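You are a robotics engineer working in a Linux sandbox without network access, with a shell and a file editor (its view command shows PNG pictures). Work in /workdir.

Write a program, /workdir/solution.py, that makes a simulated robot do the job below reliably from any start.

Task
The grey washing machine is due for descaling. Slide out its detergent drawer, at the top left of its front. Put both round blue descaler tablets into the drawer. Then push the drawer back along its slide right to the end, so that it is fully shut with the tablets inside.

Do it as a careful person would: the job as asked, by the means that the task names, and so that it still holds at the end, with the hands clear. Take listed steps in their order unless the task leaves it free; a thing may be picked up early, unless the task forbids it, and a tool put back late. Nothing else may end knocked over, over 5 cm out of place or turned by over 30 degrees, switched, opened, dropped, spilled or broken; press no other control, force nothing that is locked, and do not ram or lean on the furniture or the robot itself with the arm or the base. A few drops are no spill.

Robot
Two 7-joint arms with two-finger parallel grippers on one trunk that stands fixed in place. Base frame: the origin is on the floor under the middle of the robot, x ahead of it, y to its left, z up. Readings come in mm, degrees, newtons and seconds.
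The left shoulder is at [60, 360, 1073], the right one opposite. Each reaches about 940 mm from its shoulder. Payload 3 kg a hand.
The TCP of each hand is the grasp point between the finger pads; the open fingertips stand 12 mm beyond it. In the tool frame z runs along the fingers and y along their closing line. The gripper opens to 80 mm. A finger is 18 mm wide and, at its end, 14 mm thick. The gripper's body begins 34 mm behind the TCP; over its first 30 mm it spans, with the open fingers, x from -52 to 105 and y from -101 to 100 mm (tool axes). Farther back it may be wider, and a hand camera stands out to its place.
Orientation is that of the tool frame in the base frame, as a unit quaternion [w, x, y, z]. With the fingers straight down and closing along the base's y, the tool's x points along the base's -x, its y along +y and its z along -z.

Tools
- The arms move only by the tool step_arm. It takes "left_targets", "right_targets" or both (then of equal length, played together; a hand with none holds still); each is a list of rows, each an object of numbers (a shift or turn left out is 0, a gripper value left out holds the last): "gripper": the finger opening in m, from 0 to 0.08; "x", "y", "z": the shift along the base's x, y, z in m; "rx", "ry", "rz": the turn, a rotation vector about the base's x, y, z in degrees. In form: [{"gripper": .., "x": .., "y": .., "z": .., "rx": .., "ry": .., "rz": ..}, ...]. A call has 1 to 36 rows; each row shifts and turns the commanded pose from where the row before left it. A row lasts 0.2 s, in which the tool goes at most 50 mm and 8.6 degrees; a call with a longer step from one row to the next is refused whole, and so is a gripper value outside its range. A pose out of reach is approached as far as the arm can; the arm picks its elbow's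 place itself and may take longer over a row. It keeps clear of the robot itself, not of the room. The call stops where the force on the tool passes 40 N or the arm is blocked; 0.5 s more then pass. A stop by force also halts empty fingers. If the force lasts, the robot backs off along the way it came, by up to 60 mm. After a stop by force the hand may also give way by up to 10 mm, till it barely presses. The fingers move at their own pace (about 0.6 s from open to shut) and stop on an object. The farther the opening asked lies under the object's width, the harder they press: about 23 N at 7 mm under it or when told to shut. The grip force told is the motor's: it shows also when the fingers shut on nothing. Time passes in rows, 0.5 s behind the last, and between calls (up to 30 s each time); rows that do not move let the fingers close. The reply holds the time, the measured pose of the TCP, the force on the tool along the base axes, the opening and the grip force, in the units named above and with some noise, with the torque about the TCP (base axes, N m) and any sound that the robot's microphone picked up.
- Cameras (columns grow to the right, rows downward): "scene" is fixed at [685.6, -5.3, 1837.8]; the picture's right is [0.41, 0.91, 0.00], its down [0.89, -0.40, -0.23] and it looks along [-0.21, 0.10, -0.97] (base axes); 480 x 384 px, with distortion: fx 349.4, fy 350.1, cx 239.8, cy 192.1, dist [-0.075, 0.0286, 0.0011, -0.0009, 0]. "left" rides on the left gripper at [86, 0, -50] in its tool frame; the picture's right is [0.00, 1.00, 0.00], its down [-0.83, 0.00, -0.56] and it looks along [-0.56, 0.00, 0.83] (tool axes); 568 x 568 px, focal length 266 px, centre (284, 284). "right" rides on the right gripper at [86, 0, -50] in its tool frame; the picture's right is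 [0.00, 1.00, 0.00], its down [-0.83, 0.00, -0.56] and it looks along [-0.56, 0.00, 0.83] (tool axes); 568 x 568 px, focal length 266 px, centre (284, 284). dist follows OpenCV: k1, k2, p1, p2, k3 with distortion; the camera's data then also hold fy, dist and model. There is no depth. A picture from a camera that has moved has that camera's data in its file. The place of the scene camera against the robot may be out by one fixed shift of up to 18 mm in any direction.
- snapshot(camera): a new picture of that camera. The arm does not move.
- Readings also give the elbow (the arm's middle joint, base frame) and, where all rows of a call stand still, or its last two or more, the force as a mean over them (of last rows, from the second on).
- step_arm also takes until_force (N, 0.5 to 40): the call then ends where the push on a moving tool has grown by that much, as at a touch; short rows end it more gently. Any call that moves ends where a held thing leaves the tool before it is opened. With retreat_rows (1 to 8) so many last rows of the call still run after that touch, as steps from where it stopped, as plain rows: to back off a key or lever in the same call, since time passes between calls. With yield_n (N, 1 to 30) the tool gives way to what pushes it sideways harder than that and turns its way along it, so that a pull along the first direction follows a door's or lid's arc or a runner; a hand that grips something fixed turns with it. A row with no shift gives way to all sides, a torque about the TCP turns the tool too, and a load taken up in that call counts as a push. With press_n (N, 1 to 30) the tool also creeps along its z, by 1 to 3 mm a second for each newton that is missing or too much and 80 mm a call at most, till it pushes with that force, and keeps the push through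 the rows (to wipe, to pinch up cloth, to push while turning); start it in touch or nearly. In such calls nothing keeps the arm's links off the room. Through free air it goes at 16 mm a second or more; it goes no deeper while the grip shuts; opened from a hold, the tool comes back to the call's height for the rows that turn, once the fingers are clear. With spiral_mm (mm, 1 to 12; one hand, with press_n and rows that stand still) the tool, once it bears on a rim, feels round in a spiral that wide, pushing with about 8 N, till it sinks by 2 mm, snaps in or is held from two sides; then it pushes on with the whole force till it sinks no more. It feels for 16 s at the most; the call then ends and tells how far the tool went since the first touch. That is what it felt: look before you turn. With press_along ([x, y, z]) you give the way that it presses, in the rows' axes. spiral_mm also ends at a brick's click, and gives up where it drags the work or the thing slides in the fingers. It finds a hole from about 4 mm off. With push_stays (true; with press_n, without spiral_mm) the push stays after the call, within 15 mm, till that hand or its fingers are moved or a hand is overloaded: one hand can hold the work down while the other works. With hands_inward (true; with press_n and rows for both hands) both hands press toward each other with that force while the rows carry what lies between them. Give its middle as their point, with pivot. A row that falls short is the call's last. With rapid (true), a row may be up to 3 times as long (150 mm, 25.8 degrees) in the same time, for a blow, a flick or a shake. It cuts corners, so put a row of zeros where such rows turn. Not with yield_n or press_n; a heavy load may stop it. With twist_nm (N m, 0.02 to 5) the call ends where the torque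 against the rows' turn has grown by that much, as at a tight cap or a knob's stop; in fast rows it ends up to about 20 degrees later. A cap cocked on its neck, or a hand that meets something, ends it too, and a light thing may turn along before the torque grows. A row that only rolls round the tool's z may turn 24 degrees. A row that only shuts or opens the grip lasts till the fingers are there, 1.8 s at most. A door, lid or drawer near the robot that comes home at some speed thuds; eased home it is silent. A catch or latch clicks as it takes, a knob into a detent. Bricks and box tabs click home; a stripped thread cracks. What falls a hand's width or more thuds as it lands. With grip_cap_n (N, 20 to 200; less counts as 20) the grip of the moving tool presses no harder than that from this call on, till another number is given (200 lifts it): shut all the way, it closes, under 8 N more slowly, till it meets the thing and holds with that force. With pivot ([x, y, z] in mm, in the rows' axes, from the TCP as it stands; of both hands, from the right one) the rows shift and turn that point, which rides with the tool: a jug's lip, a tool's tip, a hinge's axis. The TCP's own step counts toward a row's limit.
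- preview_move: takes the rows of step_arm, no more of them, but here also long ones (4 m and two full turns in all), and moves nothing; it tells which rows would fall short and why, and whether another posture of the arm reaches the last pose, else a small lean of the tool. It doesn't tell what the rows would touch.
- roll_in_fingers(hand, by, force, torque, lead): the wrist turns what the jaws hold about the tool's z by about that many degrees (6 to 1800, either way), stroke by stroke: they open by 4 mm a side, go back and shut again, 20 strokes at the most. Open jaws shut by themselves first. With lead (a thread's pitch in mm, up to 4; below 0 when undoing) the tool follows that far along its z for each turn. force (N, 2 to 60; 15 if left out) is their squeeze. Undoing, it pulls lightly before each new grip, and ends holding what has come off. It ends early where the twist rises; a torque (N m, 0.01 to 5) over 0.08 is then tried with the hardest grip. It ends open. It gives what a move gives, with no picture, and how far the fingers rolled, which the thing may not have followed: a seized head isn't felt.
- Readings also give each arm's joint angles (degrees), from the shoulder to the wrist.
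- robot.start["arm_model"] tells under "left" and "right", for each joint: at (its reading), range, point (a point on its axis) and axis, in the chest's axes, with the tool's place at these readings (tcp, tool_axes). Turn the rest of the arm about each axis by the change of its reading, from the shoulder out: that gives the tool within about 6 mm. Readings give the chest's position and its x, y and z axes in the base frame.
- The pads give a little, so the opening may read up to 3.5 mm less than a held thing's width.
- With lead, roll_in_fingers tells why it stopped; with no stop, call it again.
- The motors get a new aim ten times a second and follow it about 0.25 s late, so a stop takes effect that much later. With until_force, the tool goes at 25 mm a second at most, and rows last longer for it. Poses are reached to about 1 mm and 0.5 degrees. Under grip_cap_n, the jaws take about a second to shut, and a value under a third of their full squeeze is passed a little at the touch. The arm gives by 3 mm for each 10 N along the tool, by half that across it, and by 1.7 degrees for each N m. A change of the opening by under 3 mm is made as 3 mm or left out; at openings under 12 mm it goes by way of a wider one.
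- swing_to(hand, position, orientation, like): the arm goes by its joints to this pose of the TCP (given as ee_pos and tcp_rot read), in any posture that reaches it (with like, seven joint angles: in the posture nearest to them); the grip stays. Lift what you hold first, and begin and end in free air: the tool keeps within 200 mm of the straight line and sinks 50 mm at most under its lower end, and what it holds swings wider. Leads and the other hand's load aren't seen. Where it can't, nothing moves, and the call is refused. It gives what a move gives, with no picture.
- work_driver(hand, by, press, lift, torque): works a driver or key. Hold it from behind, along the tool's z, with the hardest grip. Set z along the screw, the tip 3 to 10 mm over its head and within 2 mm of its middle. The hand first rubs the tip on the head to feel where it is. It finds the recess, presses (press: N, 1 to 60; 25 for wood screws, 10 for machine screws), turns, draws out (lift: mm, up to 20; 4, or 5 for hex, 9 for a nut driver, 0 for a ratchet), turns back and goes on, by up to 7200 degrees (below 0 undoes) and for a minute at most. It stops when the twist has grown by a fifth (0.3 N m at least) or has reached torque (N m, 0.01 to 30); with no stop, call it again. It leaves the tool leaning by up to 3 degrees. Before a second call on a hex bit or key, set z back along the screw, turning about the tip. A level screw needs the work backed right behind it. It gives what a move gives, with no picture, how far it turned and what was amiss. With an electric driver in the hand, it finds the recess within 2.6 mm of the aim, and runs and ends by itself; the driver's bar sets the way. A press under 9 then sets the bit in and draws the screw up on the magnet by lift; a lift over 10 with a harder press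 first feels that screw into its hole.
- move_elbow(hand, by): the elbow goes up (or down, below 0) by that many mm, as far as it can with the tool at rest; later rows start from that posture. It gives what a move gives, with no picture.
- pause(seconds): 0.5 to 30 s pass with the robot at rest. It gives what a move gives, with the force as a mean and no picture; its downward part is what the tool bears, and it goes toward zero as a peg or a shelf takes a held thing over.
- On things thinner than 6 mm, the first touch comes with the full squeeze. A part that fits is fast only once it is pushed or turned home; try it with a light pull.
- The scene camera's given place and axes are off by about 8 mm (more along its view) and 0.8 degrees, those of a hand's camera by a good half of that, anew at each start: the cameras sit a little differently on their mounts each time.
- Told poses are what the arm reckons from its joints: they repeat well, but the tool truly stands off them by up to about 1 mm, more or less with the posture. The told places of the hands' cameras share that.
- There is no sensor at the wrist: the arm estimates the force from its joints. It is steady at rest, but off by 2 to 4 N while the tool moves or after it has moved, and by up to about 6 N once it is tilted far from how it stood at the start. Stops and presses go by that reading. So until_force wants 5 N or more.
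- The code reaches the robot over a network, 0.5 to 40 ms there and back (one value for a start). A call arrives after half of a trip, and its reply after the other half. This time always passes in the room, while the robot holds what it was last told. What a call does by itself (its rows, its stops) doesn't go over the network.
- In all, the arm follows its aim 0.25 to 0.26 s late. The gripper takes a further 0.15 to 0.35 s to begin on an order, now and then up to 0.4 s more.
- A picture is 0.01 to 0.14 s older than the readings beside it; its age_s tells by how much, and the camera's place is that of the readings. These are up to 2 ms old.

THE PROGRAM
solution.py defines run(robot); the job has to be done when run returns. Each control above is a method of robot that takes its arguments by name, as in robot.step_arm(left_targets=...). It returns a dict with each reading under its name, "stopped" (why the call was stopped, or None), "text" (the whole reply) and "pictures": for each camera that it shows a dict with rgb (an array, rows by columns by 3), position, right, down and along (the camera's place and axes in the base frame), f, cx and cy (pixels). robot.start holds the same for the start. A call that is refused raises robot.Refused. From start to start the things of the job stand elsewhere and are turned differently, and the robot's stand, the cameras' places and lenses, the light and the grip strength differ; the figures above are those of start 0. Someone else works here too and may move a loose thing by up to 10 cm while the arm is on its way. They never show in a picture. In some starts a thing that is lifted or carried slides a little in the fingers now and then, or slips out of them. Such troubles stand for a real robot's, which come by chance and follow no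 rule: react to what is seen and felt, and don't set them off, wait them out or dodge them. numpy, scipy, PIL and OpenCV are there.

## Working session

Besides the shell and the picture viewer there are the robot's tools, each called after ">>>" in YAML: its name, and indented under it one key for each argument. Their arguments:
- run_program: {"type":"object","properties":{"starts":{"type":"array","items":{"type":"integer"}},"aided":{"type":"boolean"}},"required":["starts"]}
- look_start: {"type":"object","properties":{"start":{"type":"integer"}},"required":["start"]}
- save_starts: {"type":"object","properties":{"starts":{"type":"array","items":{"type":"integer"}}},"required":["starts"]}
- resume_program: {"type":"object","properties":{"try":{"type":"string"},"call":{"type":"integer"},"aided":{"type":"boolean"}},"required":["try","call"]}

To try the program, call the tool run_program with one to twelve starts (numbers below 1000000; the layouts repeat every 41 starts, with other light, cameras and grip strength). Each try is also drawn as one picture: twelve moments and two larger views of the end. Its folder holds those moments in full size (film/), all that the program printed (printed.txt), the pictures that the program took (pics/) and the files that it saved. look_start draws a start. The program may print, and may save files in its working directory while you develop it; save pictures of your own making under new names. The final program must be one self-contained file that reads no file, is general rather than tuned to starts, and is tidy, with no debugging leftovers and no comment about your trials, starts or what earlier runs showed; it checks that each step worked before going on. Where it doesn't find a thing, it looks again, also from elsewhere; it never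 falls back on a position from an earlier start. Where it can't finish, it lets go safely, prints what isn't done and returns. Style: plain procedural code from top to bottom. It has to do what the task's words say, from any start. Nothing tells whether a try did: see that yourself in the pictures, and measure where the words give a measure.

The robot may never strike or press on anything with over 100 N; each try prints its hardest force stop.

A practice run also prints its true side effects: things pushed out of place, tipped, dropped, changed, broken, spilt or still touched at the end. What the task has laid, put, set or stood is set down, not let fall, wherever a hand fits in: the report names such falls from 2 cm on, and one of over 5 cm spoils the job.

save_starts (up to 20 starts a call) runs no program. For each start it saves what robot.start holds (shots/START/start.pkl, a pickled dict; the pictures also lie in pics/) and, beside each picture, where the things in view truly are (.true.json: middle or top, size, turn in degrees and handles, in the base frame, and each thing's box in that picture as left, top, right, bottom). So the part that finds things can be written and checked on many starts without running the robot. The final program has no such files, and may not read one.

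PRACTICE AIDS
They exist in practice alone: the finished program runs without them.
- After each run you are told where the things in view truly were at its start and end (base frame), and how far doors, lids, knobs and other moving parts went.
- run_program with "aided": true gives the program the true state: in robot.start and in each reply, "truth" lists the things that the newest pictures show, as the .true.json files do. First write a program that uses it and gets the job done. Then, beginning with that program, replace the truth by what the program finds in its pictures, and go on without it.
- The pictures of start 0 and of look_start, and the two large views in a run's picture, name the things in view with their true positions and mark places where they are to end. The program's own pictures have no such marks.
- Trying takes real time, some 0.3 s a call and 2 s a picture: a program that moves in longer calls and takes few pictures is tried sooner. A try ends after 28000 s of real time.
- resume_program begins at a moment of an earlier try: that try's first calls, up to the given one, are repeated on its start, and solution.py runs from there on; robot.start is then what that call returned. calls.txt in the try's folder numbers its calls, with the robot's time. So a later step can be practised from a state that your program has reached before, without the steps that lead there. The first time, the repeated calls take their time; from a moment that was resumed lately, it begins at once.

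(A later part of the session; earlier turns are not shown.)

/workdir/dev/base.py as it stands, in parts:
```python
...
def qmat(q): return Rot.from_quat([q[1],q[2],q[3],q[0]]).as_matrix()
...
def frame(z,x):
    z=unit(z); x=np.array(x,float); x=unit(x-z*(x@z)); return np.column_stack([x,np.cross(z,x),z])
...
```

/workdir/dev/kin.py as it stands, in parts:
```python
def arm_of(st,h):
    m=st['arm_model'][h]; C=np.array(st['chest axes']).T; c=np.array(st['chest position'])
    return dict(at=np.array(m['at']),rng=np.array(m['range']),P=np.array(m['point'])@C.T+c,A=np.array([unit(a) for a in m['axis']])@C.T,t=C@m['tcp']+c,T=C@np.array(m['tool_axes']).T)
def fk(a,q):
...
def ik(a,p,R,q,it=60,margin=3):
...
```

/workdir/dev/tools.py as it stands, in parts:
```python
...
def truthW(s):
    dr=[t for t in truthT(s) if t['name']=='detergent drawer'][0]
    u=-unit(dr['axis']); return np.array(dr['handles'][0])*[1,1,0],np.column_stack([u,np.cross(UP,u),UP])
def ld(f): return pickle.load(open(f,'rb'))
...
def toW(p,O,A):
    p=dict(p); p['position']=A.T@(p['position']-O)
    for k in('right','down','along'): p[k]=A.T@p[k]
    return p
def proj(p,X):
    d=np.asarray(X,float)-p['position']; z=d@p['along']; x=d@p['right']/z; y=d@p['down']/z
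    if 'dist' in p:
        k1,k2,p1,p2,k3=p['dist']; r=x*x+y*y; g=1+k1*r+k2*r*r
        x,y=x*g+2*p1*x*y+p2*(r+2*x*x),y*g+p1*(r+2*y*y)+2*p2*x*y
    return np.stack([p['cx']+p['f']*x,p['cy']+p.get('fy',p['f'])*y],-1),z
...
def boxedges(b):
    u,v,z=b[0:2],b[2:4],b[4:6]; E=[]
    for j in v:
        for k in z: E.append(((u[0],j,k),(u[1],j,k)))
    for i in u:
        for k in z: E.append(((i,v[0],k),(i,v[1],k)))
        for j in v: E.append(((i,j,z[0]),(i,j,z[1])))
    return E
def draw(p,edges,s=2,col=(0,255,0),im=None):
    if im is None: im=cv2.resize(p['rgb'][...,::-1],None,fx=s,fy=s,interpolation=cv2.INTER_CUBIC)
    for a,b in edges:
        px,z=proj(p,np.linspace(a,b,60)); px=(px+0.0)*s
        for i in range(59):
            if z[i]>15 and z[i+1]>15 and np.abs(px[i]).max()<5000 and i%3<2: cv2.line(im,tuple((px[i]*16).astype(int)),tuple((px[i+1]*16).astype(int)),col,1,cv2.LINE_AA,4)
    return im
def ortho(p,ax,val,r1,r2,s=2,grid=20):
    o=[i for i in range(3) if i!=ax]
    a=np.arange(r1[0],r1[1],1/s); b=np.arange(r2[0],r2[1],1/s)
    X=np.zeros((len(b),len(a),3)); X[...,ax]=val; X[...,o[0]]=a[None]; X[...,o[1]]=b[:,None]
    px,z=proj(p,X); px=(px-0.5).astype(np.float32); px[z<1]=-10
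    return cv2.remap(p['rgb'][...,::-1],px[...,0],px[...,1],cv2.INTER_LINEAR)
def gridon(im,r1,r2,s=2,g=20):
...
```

View /workdir/v/b.png

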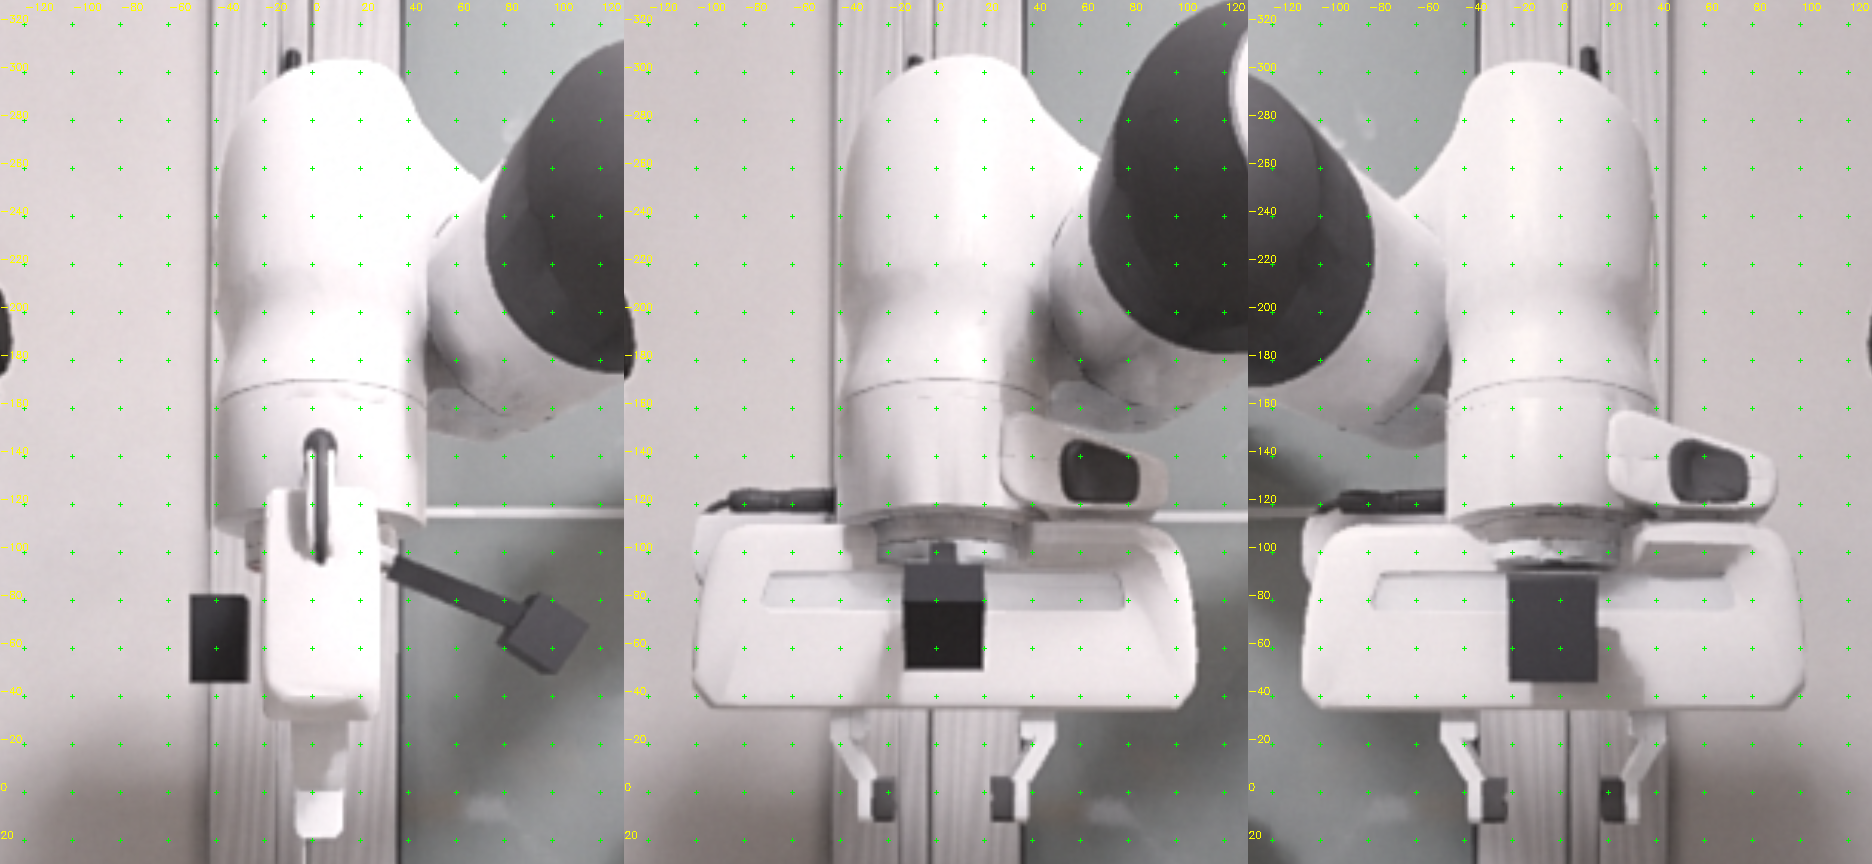

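```bash
cd /workdir; cat > dev/t5.py <<'E'
exec(open('dev/tools.py').read())
for run,s in(('005_start0',0),('006_start5',5)):
    st=ld(f'shots/{s}/start.pkl'); log=[st]+ld(f'runs/{run}/log.pkl')
    for h in('left','right'):
        a=arm_of(st,h)
        for r0,r1 in zip(log,log[1:]):
            q=np.array(r0[h+'_joint angles']); q1=np.array(r1[h+'_joint angles'])
            if np.abs(q-q1).max()<8: continue
            p0,p1=np.array(r0[h+'_ee_pos']),np.array(r1[h+'_ee_pos']); R0,R1=qmat(r0[h+'_tcp_rot']),qmat(r1[h+'_tcp_rot']); w=Rot.from_matrix(R1@R0.T).as_rotvec()
            q0=q
            for t in np.linspace(0,1,21)[1:]:
                q=ik(a,p0+t*(p1-p0),Rot.from_rotvec(w*t).as_matrix()@R0,q,it=6)[0][0]
            print(h,'dq',q1-q0,'err',q1-q,'elbow err',np.linalg.norm(fk(a,q)[2][0,3]-fk(a,q1)[2][0,3]).round())
E
python3 dev/t5.py
```

```text
left dq [  0.1  12.5  -0.3  25.1  -0.2 -37.5   1. ] err [-0.3  0.2  0.4 -0.1  0.2  0.  -0.2] elbow err 1.0
left dq [  0.5  19.7  -0.7   2.2   0.6 -21.9  -0.5] err [-0.1  0.   0.2  0.   0.1 -0.  -0.1] elbow err 0.0
left dq [ 9.2  3.8 11.9 -4.   4.6  0.2 17. ] err [-0.2 -0.   0.2  0.  -0.   0.1  0.1] elbow err 0.0
left dq [  0.5 -14.5  -0.7  -5.1   0.9  19.6  -0.7] err [-0.1 -0.   0.2 -0.   0.   0.  -0. ] elbow err 0.0
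left dq [  0.6  12.    3.1 -11.2  -0.8  -0.7   4.5] err [-0.1  0.   0.2 -0.1 -0.   0.  -0. ] elbow err 0.0
right dq [ -3.6   4.4  -2.4   8.6   0.1 -13.   -6.1] err [-0.2 -0.   0.3  0.  -0.1 -0.   0.1] elbow err 0.0
right dq [ -0.2   2.6   0.2   9.7  -0.2 -12.2   0.3] err [-0.3  0.   0.2  0.1 -0.   0.  -0. ] elbow err 0.0
right dq [ -2.  -22.4  -0.7  21.4   0.9   0.7 -92.9] err [-0.3 -0.   0.3  0.   0.1 -0.   0. ] elbow err 0.0
right dq [  7.5  -6.3  -3.5  13.3  30.5 -15.  -14.9] err [-0.1 -0.1  0.   0.   0.   0.   0. ] elbow err 1.0
left dq [  0.6 -16.1   0.5  47.7   1.8 -31.8 -44.6] err [-0.5 -0.1  0.6 -0.1  0.   0.1 -0. ] elbow err 1.0
left dq [ -0.4  20.4  -5.6   8.6 146.8 -17.2 -57.5] err [-2.   0.   2.  -0.   0.  -0.2 -0.5] elbow err 2.0
left dq [  1.5  23.2  -4.6 -21.4  -2.4   3.3   2.6] err [ 2.8  0.1 -2.9  0.3  0.3  1.   1.3] elbow err 8.0
left dq [  1.5   7.6   0.6 -10.2   1.5  -2.4   0.7] err [-0.  -0.  -0.   0.1 -0.   0.  -0. ] elbow err 0.0
left dq [-1.9 -6.6 -1.6  8.3 -3.5  2.2 -0.6] err [-0.1 -0.   0.1 -0.1  0.  -0.2  0. ] elbow err 0.0
left dq [  7.2 -23.9   6.4  13.5  11.7 -12.5  -0.7] err [-0.1 -0.1  0.3  0.1  0.1 -0.1 -0.2] elbow err 1.0
right dq [  0.7  -7.9  21.6  20.   14.3 -13.5  56.4] err [ 0.1  0.1 -0.1 -0.1 -0.   0.1 -0. ] elbow err 1.0
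right dq [  9.6  33.3  -3.1 -21.  -14.3 -10.4 -72.7] err [ 0.4  0.  -0.3  0.   0.  -0.  -0. ] elbow err 0.0
right dq [  4.7  24.1  -0.4 -25.3 -10.1   2.2   9.1] err [-0.   0.  -0.  -0.1 -0.1  0.   0.1] elbow err 0.0
right dq [  7.5  19.8  -2.4 -22.5  -4.6   3.4   4.4] err [ 0.   0.  -0.1  0.   0.1 -0.  -0.1] elbow err 0.0
```

```bash
cd /workdir; cat > dev/p1_model.py <<'E'
"""Put two descaler tablets into the detergent drawer of the washing machine and shut it.

The work is planned in the machine's frame, which is found in the pictures of each run: its
origin is on the floor under the middle of the shut drawer's handle, u runs into the machine,
v to the left and z up. Lengths are in mm, angles in degrees, boxes (u0, u1, v0, v1, z0, z1).
"""
from types import SimpleNamespace

import cv2
import numpy as np
from scipy.optimize import minimize
from scipy.spatial.transform import Rotation

U, V, UP = np.eye(3)
OTHER = {"left": "right", "right": "left"}

HANDLE = np.array([0.0, 0.0, 778.0])
SLIDE = 164.0
TRAY_FLOOR = 731.0
TABLET_RADIUS, TABLET_HEIGHT = 16.0, 13.0

FURNITURE = {
    "machine": (35, 640, -497, 97, 0, 862),
    "shelf": (158, 700, -547, 160, 920, 960),
    "counter": (85, 700, -2000, -540, 0, 838),
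    "side panel": (90, 700, -540, -497, 0, 920),
    "dial": (2, 35, -210, -146, 760, 824),
    "buttons": (26, 35, -254, -96, 728, 756),
    "porthole": (-25, 35, -450, 50, 200, 718),
    "microwave": (226, 620, -326, 113, 960, 1232),
    "microwave controls": (212, 226, -318, -222, 985, 1200),
    "tubs": (280, 620, -310, 100, 1222, 1380),
    "board": (195, 470, 128, 160, 960, 1258),
    "pot": (291, 355, -542, -478, 960, 1020),
    "plant pot": (360, 496, -560, -423, 960, 1100),
    "leaves across": (350, 506, -601, -381, 1070, 1271),
    "leaves along": (318, 538, -569, -413, 1070, 1271),
    "bottle": (265, 342, -654, -592, 838, 1000),
    "sink wall": (420, 700, -2000, -600, 838, 2500),
    "wall": (-2000, 700, 156, 400, 0, 2500),
    "door frame": (-110, 0, 148, 160, 0, 2500),
    "door handle": (-900, -730, 100, 160, 1020, 1090),
}
DRAWER = {
    "drawer front": (35, 49, -84, 84, 722, 836),
    "tray front": (49, 57, -70, 70, 725, 791),
    "tray right": (49, 245, -70, -67, 725, 791),
    "tray left": (49, 245, 67, 70, 725, 791),
    "tray": (57, 245, -67, 67, 725, TRAY_FLOOR),
    "handle": (-6, 35, -70, 70, 772, 784),
}
ROBOT_PLATE = (-185, 185, -490, 490, 690, 742)
ROBOT_MAST = (-170, -90, -40, 40, 742, 2000)
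HAND = [
    (-18, 18, -103, 103, -108, -34),
    (-25, 25, -70, 70, -108, -65),
    (-32, 32, -32, 32, -112, -88),
    (-20, 20, -100, 100, -157, -108),
    (-52, -28, -18, 18, -81, -45),
    (88, 103, -13, 13, -60, -49),
    (77, 112, -13, 13, -83, -60),
    (30, 80, -6, 6, -98, -70),
]


class Unfinished(Exception):
    """The job cannot be carried on."""


# ---------------------------------------------------------------- geometry

def unit(vector):
    return np.asarray(vector, float) / np.linalg.norm(vector, axis=-1, keepdims=True)


def turn(axis, degrees):
    return Rotation.from_rotvec(np.radians(degrees) * unit(axis)).as_matrix()


def downward(yaw, tilt):
    """Tool axes, fingers down, camera toward -u turned by yaw, camera side raised by tilt."""
    return turn(UP, yaw) @ np.diag([-1.0, 1.0, -1.0]) @ turn(V, tilt)


def middles_and_halves(boxes):
    corners = np.array(list(boxes), float).reshape(-1, 3, 2)
    return corners.mean(2), (corners[..., 1] - corners[..., 0]) / 2


def obstacles(job):
    """The named boxes of the room, with the drawer as it now stands."""
    drawer = {name: (box[0] - job.pulled, box[1] - job.pulled, *box[2:])
              for name, box in DRAWER.items()}
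    return {**FURNITURE, **drawer, **job.loose}


# ---------------------------------------------------------------- the arms' model

def arm_model(job, hand):
    """Joint axes and tool of an arm at its first readings, in the machine's frame."""
    start = job.robot.start
    model = start["arm_model"][hand]
    axes = job.axes.T @ np.array(start["chest axes"]).T
    chest = job.axes.T @ (np.array(start["chest position"]) - job.origin)
    return SimpleNamespace(
        at=np.array(model["at"]), limits=np.array(model["range"]).T,
        points=np.array(model["point"]) @ axes.T + chest, lines=unit(model["axis"]) @ axes.T,
        tcp=axes @ model["tcp"] + chest, tool=axes @ np.array(model["tool_axes"]).T)


def set_frame(job, origin, axes):
    job.origin, job.axes = origin, axes
    job.arms = {hand: arm_model(job, hand) for hand in OTHER}


def forward(arm, postures):
    """TCPs, tool axes, joint points and joint axes for rows of joint angles."""
    angles = np.radians(np.atleast_2d(postures) - arm.at)[:, :, None, None]
    rotation = np.tile(np.eye(3), (len(angles), 1, 1))
    shift = np.zeros((len(angles), 3))
    points, lines = np.zeros((2, len(angles), 7, 3))
    for i in range(7):
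        points[:, i] = rotation @ arm.points[i] + shift
        lines[:, i] = rotation @ arm.lines[i]
        skew = np.cross(np.eye(3), arm.lines[i])
        rotation = rotation @ (np.eye(3) + np.sin(angles[:, i]) * skew
                               + (1 - np.cos(angles[:, i])) * (skew @ skew))
        shift = points[:, i] - rotation @ arm.points[i]
    return rotation @ arm.tcp + shift, rotation @ arm.tool, points, lines


def inverse(arm, place, axes, postures, steps):
    """Bring postures to tool poses by least joint motion; also tell which of them got there."""
    postures = np.array(np.atleast_2d(postures), float)
    for _ in range(steps):
        tcp, tool, points, lines = forward(arm, postures)
        error = np.hstack([(place - tcp) / 200,
                           Rotation.from_matrix(axes @ tool.transpose(0, 2, 1)).as_rotvec()])
        jacobian = np.concatenate([np.cross(lines, tcp[:, None] - points) / 200, lines], 2)
        square = jacobian.transpose(0, 2, 1) @ jacobian + 2e-3 * np.eye(6)
        change = np.degrees(jacobian @ np.linalg.solve(square, error[..., None]))[..., 0]
        change /= np.maximum(1, np.abs(change).max(1, keepdims=True) / 25)
        postures = np.clip(postures + change, arm.limits[0] + 3, arm.limits[1] - 3)
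    return postures, np.abs(error).max(1) < 4e-3


def arm_balls(arm, postures):
    """Balls that cover an arm: middles and radii. The last four stand for the gripper."""
    tcp, tool, points, lines = forward(arm, postures)
    shoulder, upper, elbow, wrist = (points[:, i] for i in (1, 2, 3, 4))
    forearm = lines[:, 4] * ((wrist - elbow) * lines[:, 4]).sum(1, keepdims=True)
    balls = [(shoulder + side * 55 * lines[:, 1], 75) for side in (-1, 1)]
    balls += [(shoulder - drop * UP, 80) for drop in (130, 260)]
    balls += [(shoulder + part * (upper - shoulder), 68) for part in (0.35, 0.6, 0.8)]
    balls += [(elbow + side * 50 * lines[:, 3], 66) for side in (-1, 1)]
    balls += [(wrist - part * forearm, 64) for part in (0.85, 0.7, 0.55)]
    balls += [(wrist - part * forearm + out * lines[:, 5], 52)
              for part, out in ((0.4, 55), (0.25, 70), (0.12, 75))]
    balls += [(wrist + out * lines[:, 5], 56) for out in (0, 40, 78)]
    balls += [(tcp - back * tool[:, :, 2], 49) for back in (135, 175, 215, 258)]
    balls += [(tcp + tool @ np.array(at, float), radius) for at, radius in (
        ((0, -62, -80), 62), ((0, 62, -80), 62), ((85, 0, -65), 30), ((0, 0, -35), 55))]
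    return np.stack([ball[0] for ball in balls], 1), np.array([ball[1] for ball in balls], float)


def ball_gaps(middles, radii, boxes):
    centres, halves = middles_and_halves(boxes)
    outside = np.abs(middles[:, :, None] - centres) - halves
    distance = np.linalg.norm(np.maximum(outside, 0), axis=3) + np.minimum(outside.max(3), 0)
    return (distance - radii[:, None]).min((1, 2))


def hand_gaps(job, places, axes, opening, spared=()):
    """Least distance between the gripper and the room, by separating axes.

    The fingers may come near the boxes that are named in spared.
    """
    inner = opening / 2
    fingers = [(-9.5, 9.5, *sorted((side * inner, side * (inner + thick))), *reach)
               for side in (-1, 1)
               for thick, reach in ((14, (-6, 12)), (20, (-15, -6)), (26, (-34, -15)))]
    room = obstacles(job)
    part_middles, part_halves = middles_and_halves(fingers + HAND)
    centres, halves = middles_and_halves(room.values())
    grace = np.zeros((len(part_middles), len(room)))
    grace[:len(fingers), [name in spared for name in room]] = 100
    gaps = []
    for first in range(0, len(places), 200):
        place, tool = places[first:first + 200], axes[first:first + 200]
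        own = tool.transpose(0, 2, 1)
        crossed = np.cross(np.eye(3)[None, :, None], own[:, None]).reshape(-1, 9, 3)
        ways = np.concatenate([np.broadcast_to(np.eye(3), own.shape), own, unit(crossed + 1e-6)], 1)
        part_at = ways @ (place[:, :, None] + tool @ part_middles.T)
        apart = (np.abs(part_at[..., None] - (ways @ centres.T)[:, :, None])
                 - (np.abs(ways @ tool) @ part_halves.T)[..., None]
                 - (np.abs(ways) @ halves.T)[:, :, None])
        gaps.append((apart.max(1) + grace).min((1, 2)))
    return np.concatenate(gaps)


def arm_gaps(job, hand, postures):
    """Least distance of an arm's links from the room, and of arm and gripper from the robot."""
    middles, radii = arm_balls(job.arms[hand], postures)
    other = OTHER[hand]
    theirs, their_radii = arm_balls(job.arms[other], job.now[f"{other}_joint angles"])

    def between(a, a_radii, b, b_radii):
        distance = np.linalg.norm(a[:, :, None] - b[:, None], axis=3)
        return (distance - a_radii[:, None] - b_radii).min((1, 2))

    return np.min([
        ball_gaps(middles[:, 4:-4], radii[4:-4], obstacles(job).values()),
        ball_gaps(middles[:, 4:] @ job.axes.T + job.origin, radii[4:], [ROBOT_PLATE, ROBOT_MAST]),
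        between(middles[:, 4:], radii[4:], theirs, their_radii),
        between(middles[:, -11:], radii[-11:], middles[:, :6], radii[:6])], axis=0)


E
cat > dev/tools2.py <<'E'
exec(open('/workdir/dev/tools.py').read())
_unit=unit
for f in sorted(glob.glob('/workdir/dev/p[0-9]_*.py')): exec(compile(open(f).read(),f,'exec'))
def fakejob(s,pulled=0.0):
    st=ld(f'/workdir/shots/{s}/start.pkl'); O,A=truthW(s)
    job=SimpleNamespace(robot=SimpleNamespace(start=st),now=dict(st),pulled=pulled,loose={},rng=np.random.default_rng(0))
    set_frame(job,O,A); return job
E
cat > dev/t6.py <<'E'
exec(open('dev/tools2.py').read())
job=fakejob(5,164)
res=[]
for yaw in range(-180,180,10):
  for tilt in range(-10,45,5):
    best=(999,)
    for roll in (-6,0,6):
      R=downward(yaw,tilt)@turn(U,roll)
      G=np.array([(u,v,z) for u in range(-90,1,10) for v in (-15,0,15) for z in range(760,800,3)],float)
      side=hand_gaps(job,G,np.tile(R,(len(G),1,1)),44)
      ok=side>=1
      if ok.any():
        z=G[ok,2].min(); m=ok&(G[:,2]==z)
        if z<best[0]: best=(z,roll,G[m,0].min(),G[m,0].max(),G[m,1].min(),G[m,1].max())
    if best[0]<782: print(yaw,tilt,[int(b) for b in best])
ims=[]
for s in (2,5,7,1):
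    job=fakejob(s); p=toW(job.now['pictures']['scene'],job.origin,job.axes)
    im=draw(p,sum([boxedges(b) for n,b in obstacles(job).items() if 'wall' not in n and 'door' not in n],[]),2)
    for h in OTHER:
        m,r=arm_balls(job.arms[h],job.now[h+'_joint angles']); px,z=proj(p,m[0])
        for a,zz,rr in zip(px,z,r):
            if zz>100 and np.abs(a).max()<2000: cv2.circle(im,tuple((a*2).astype(int)),int(2*rr*p['f']/zz),(0,0,255),1)
    ims.append(im)
cv2.imwrite('v/b.png',np.vstack([np.hstack(ims[:2]),np.hstack(ims[2:])]))
E
time python3 dev/t6.py
```

```text
-180 25 [781, -6, -30, -30, -15, 15]
-180 30 [775, 0, -20, -20, -15, 15]
-180 35 [775, 0, -20, 0, -15, 15]
-180 40 [778, 0, -20, 0, -15, 15]
-170 25 [781, -6, -30, -30, -15, 15]
-170 30 [778, -6, -20, 0, 15, 15]
-170 35 [775, 0, -20, 0, 0, 15]
-170 40 [778, 0, -10, 0, 0, 15]
-160 25 [781, 0, -30, -30, -15, 15]
-160 30 [778, -6, -20, 0, 15, 15]
-160 35 [775, 0, -10, 0, 0, 15]
-160 40 [778, 0, -10, 0, 0, 15]
-150 25 [781, -6, -20, -20, 15, 15]
-150 30 [778, -6, -10, -10, -15, -15]
-30 5 [781, 0, -50, -40, -15, 15]
-30 10 [775, 0, -60, -50, -15, 15]
-30 15 [769, 0, -60, -60, -15, -15]
-30 20 [775, 6, -70, -70, -15, -15]
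-30 25 [775, 0, -70, -70, -15, -15]
-20 -5 [775, 0, -60, -60, -15, -15]
-20 0 [769, -6, -60, -60, -15, 0]
-20 5 [763, 0, -70, -70, -15, -15]
-20 10 [766, 0, -70, -70, -15, 0]
-20 15 [766, 0, -70, -70, -15, 15]
-20 20 [769, 0, -70, -60, 0, 15]
-20 25 [769, 0, -80, -70, 0, 15]
-20 30 [772, 0, -80, -80, 0, 15]
-10 -10 [778, 0, -70, -70, -15, 0]
-10 -5 [775, -6, -70, -60, -15, 15]
-10 0 [769, -6, -70, -60, 0, 15]
-10 5 [763, 0, -70, -70, -15, 15]
-10 10 [763, 0, -80, -70, -15, 15]
-10 15 [766, 0, -80, -70, -15, 15]
-10 20 [769, 0, -80, -50, -15, 15]
-10 25 [769, 0, -80, -50, -15, 15]
-10 30 [772, 0, -80, -60, 0, 15]
-10 35 [775, 0, -80, -70, 0, 15]
-10 40 [778, 0, -80, -80, 0, 15]
0 -10 [778, -6, -70, -70, -15, 15]
0 -5 [772, 0, -80, -70, -15, 15]
0 0 [769, -6, -80, -60, -15, 15]
0 5 [763, 0, -70, -60, -15, 15]
0 10 [763, 0, -90, -70, -15, 15]
0 15 [766, 0, -90, -60, -15, 15]
0 20 [769, 0, -90, -50, -15, 15]
0 25 [769, 0, -90, -50, -15, 15]
0 30 [772, 0, -90, -60, -15, 15]
0 35 [775, 0, -90, -60, -15, 15]
0 40 [778, 0, -90, -70, -15, 15]
10 -10 [778, -6, -70, -70, 0, 15]
10 -5 [775, -6, -70, -60, 0, 15]
10 0 [769, -6, -80, -60, 0, 15]
10 5 [763, 0, -70, -70, -15, 15]
10 10 [763, 0, -80, -70, -15, 15]
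10 15 [766, 0, -80, -70, -15, 15]
10 20 [769, 0, -80, -50, -15, 15]
10 25 [769, 0, -80, -50, -15, 15]
10 30 [772, 0, -80, -60, -15, 0]
10 35 [775, 0, -80, -70, -15, 0]
10 40 [778, 0, -80, -80, -15, 0]
20 -5 [775, -6, -60, -60, 15, 15]
20 0 [769, 6, -60, -60, 0, 15]
20 5 [763, 0, -70, -70, 15, 15]
20 10 [766, 0, -70, -70, 0, 15]
20 15 [766, 0, -70, -70, -15, 15]
20 20 [769, 0, -70, -60, -15, 0]
20 25 [769, 0, -80, -70, -15, 0]
20 30 [772, 0, -80, -80, -15, 0]
30 5 [781, 0, -50, -40, -15, 15]
30 10 [775, 0, -60, -50, -15, 15]
30 15 [769, 0, -60, -60, 15, 15]
30 20 [775, -6, -70, -70, 15, 15]
30 25 [775, 0, -70, -70, 15, 15]
150 25 [781, 6, -20, -20, -15, -15]
150 30 [778, 6, -10, -10, 15, 15]
160 25 [781, 0, -30, -30, -15, 15]
160 30 [778, -6, -20, -10, 0, 0]
160 35 [775, 0, -10, 0, -15, 0]
160 40 [778, 0, -10, 0, -15, 0]
170 25 [781, 0, -30, -30, -15, 15]
170 30 [778, -6, -20, 0, 0, 0]
170 35 [775, 0, -20, 0, -15, 0]
170 40 [778, 0, -10, 0, -15, 0]
real	0m14.640s
user	0m11.901s
sys	0m2.826s
```

View /workdir/v/b.png

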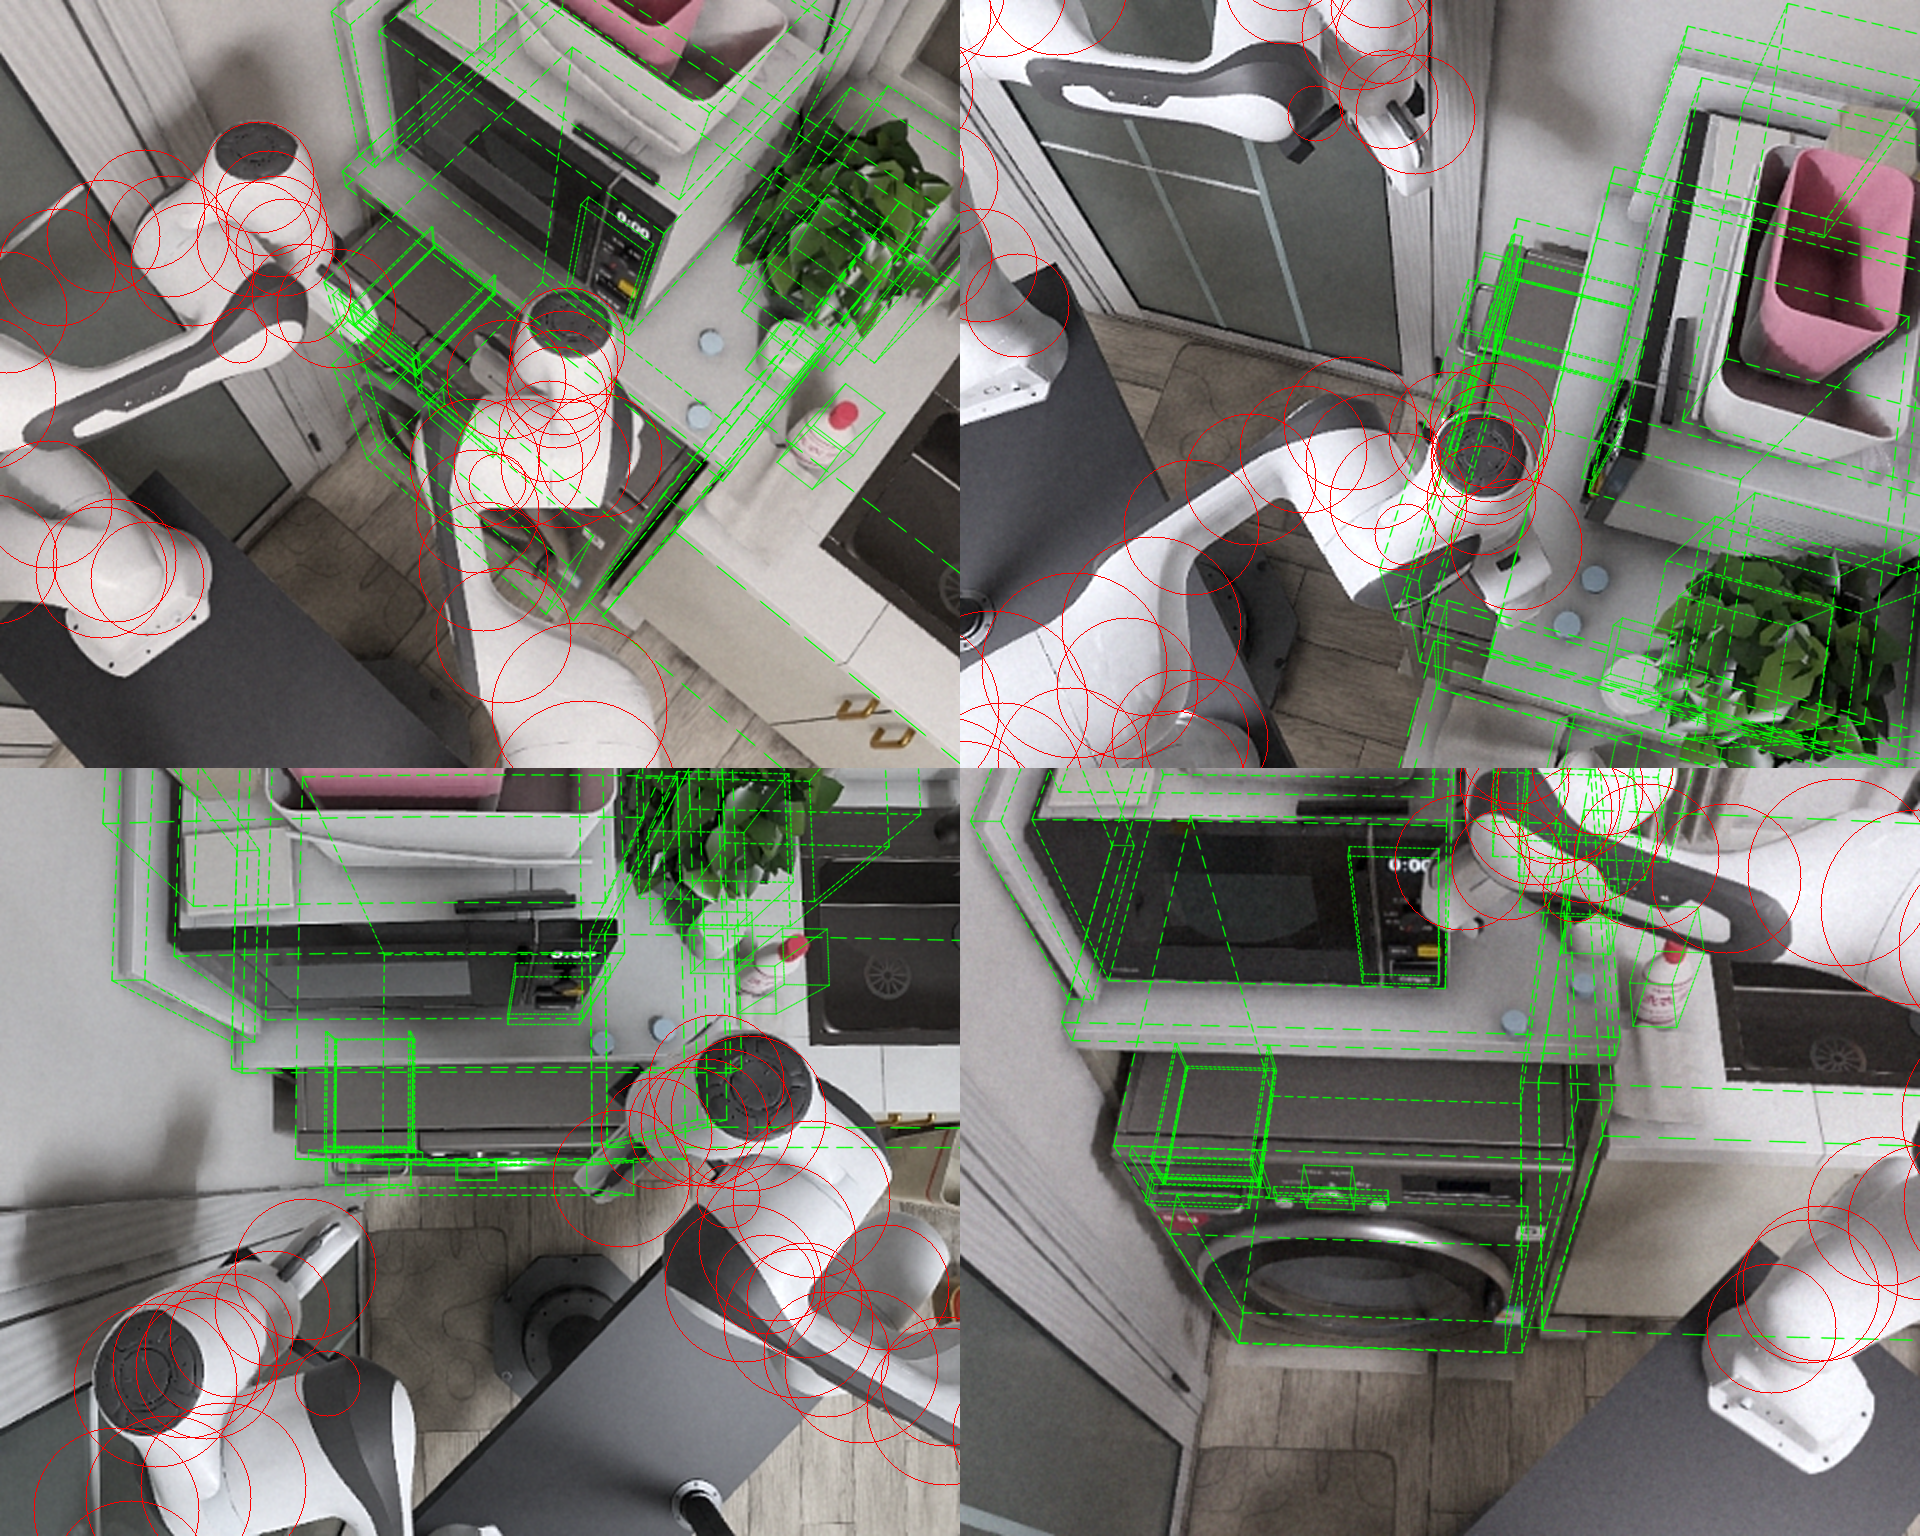

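```bash
cd /workdir; python3 - <<'E'
import re
s=open('dev/p1_model.py').read()
s=s.replace('''        tcp=axes @ model["tcp"] + chest, tool=axes @ np.array(model["tool_axes"]).T)''','''        tcp=axes @ model["tcp"] + chest, tool=axes @ np.array(model["tool_axes"]).T,
        inward=1 if hand == "right" else -1)''')
s=s.replace('''    balls = [(shoulder + side''','''    bow = arm.inward * lines[:, 5]
    balls = [(shoulder + side''')
s=s.replace("wrist - part * forearm + out * lines[:, 5], 52","wrist - part * forearm + out * bow, 52").replace("(wrist + out * lines[:, 5], 56)","(wrist + out * bow, 56)")
open('dev/p1_model.py','w').write(s)
E
cat > dev/t7.py <<'E'
exec(open('dev/tools.py').read())
S=0;ims=[]
r1,r2=(-70,70),(-36,20)
for s in range(41):
    st=ld(f'shots/{s}/start.pkl')
    for h in('left','right'):
        p=toW(st['pictures'][h],np.array(st[h+'_ee_pos']),qmat(st[h+'_tcp_rot']))
        o=ortho(p,0,9,r1,r2,6); S=S+o/82.
        if s in(0,1,4,7,10) and h=='left' or s in (0,6) and h=='right': ims.append(gridon(o,r1,r2,6,10)); print(s,h,p['position'],p['along'].round(3)*100,p['f'])
ims.append(gridon(S.astype(np.uint8),r1,r2,6,10))
cv2.imwrite('v/b.png',np.vstack([np.hstack(ims[i:i+2]) for i in (0,2,4,6)]))
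E
python3 dev/t7.py
```

```text
0 left [ 85.2   0.  -49.7] [-56.2  -0.1  82.8] 265.8
0 right [ 86.8  -0.1 -51.7] [-56.1  -0.2  82.8] 265.8
1 left [ 87.   -0.5 -49.7] [-56.3   0.   82.6] 265.8
4 left [ 87.    0.1 -49.4] [-56.3   0.1  82.6] 265.8
6 right [ 85.7   0.6 -51.8] [-56.3   0.2  82.7] 265.8
7 left [ 85.5   0.6 -49.3] [-56.4   0.1  82.6] 265.8
10 left [ 86.6   0.4 -49.7] [-56.1  -0.1  82.8] 265.8
```

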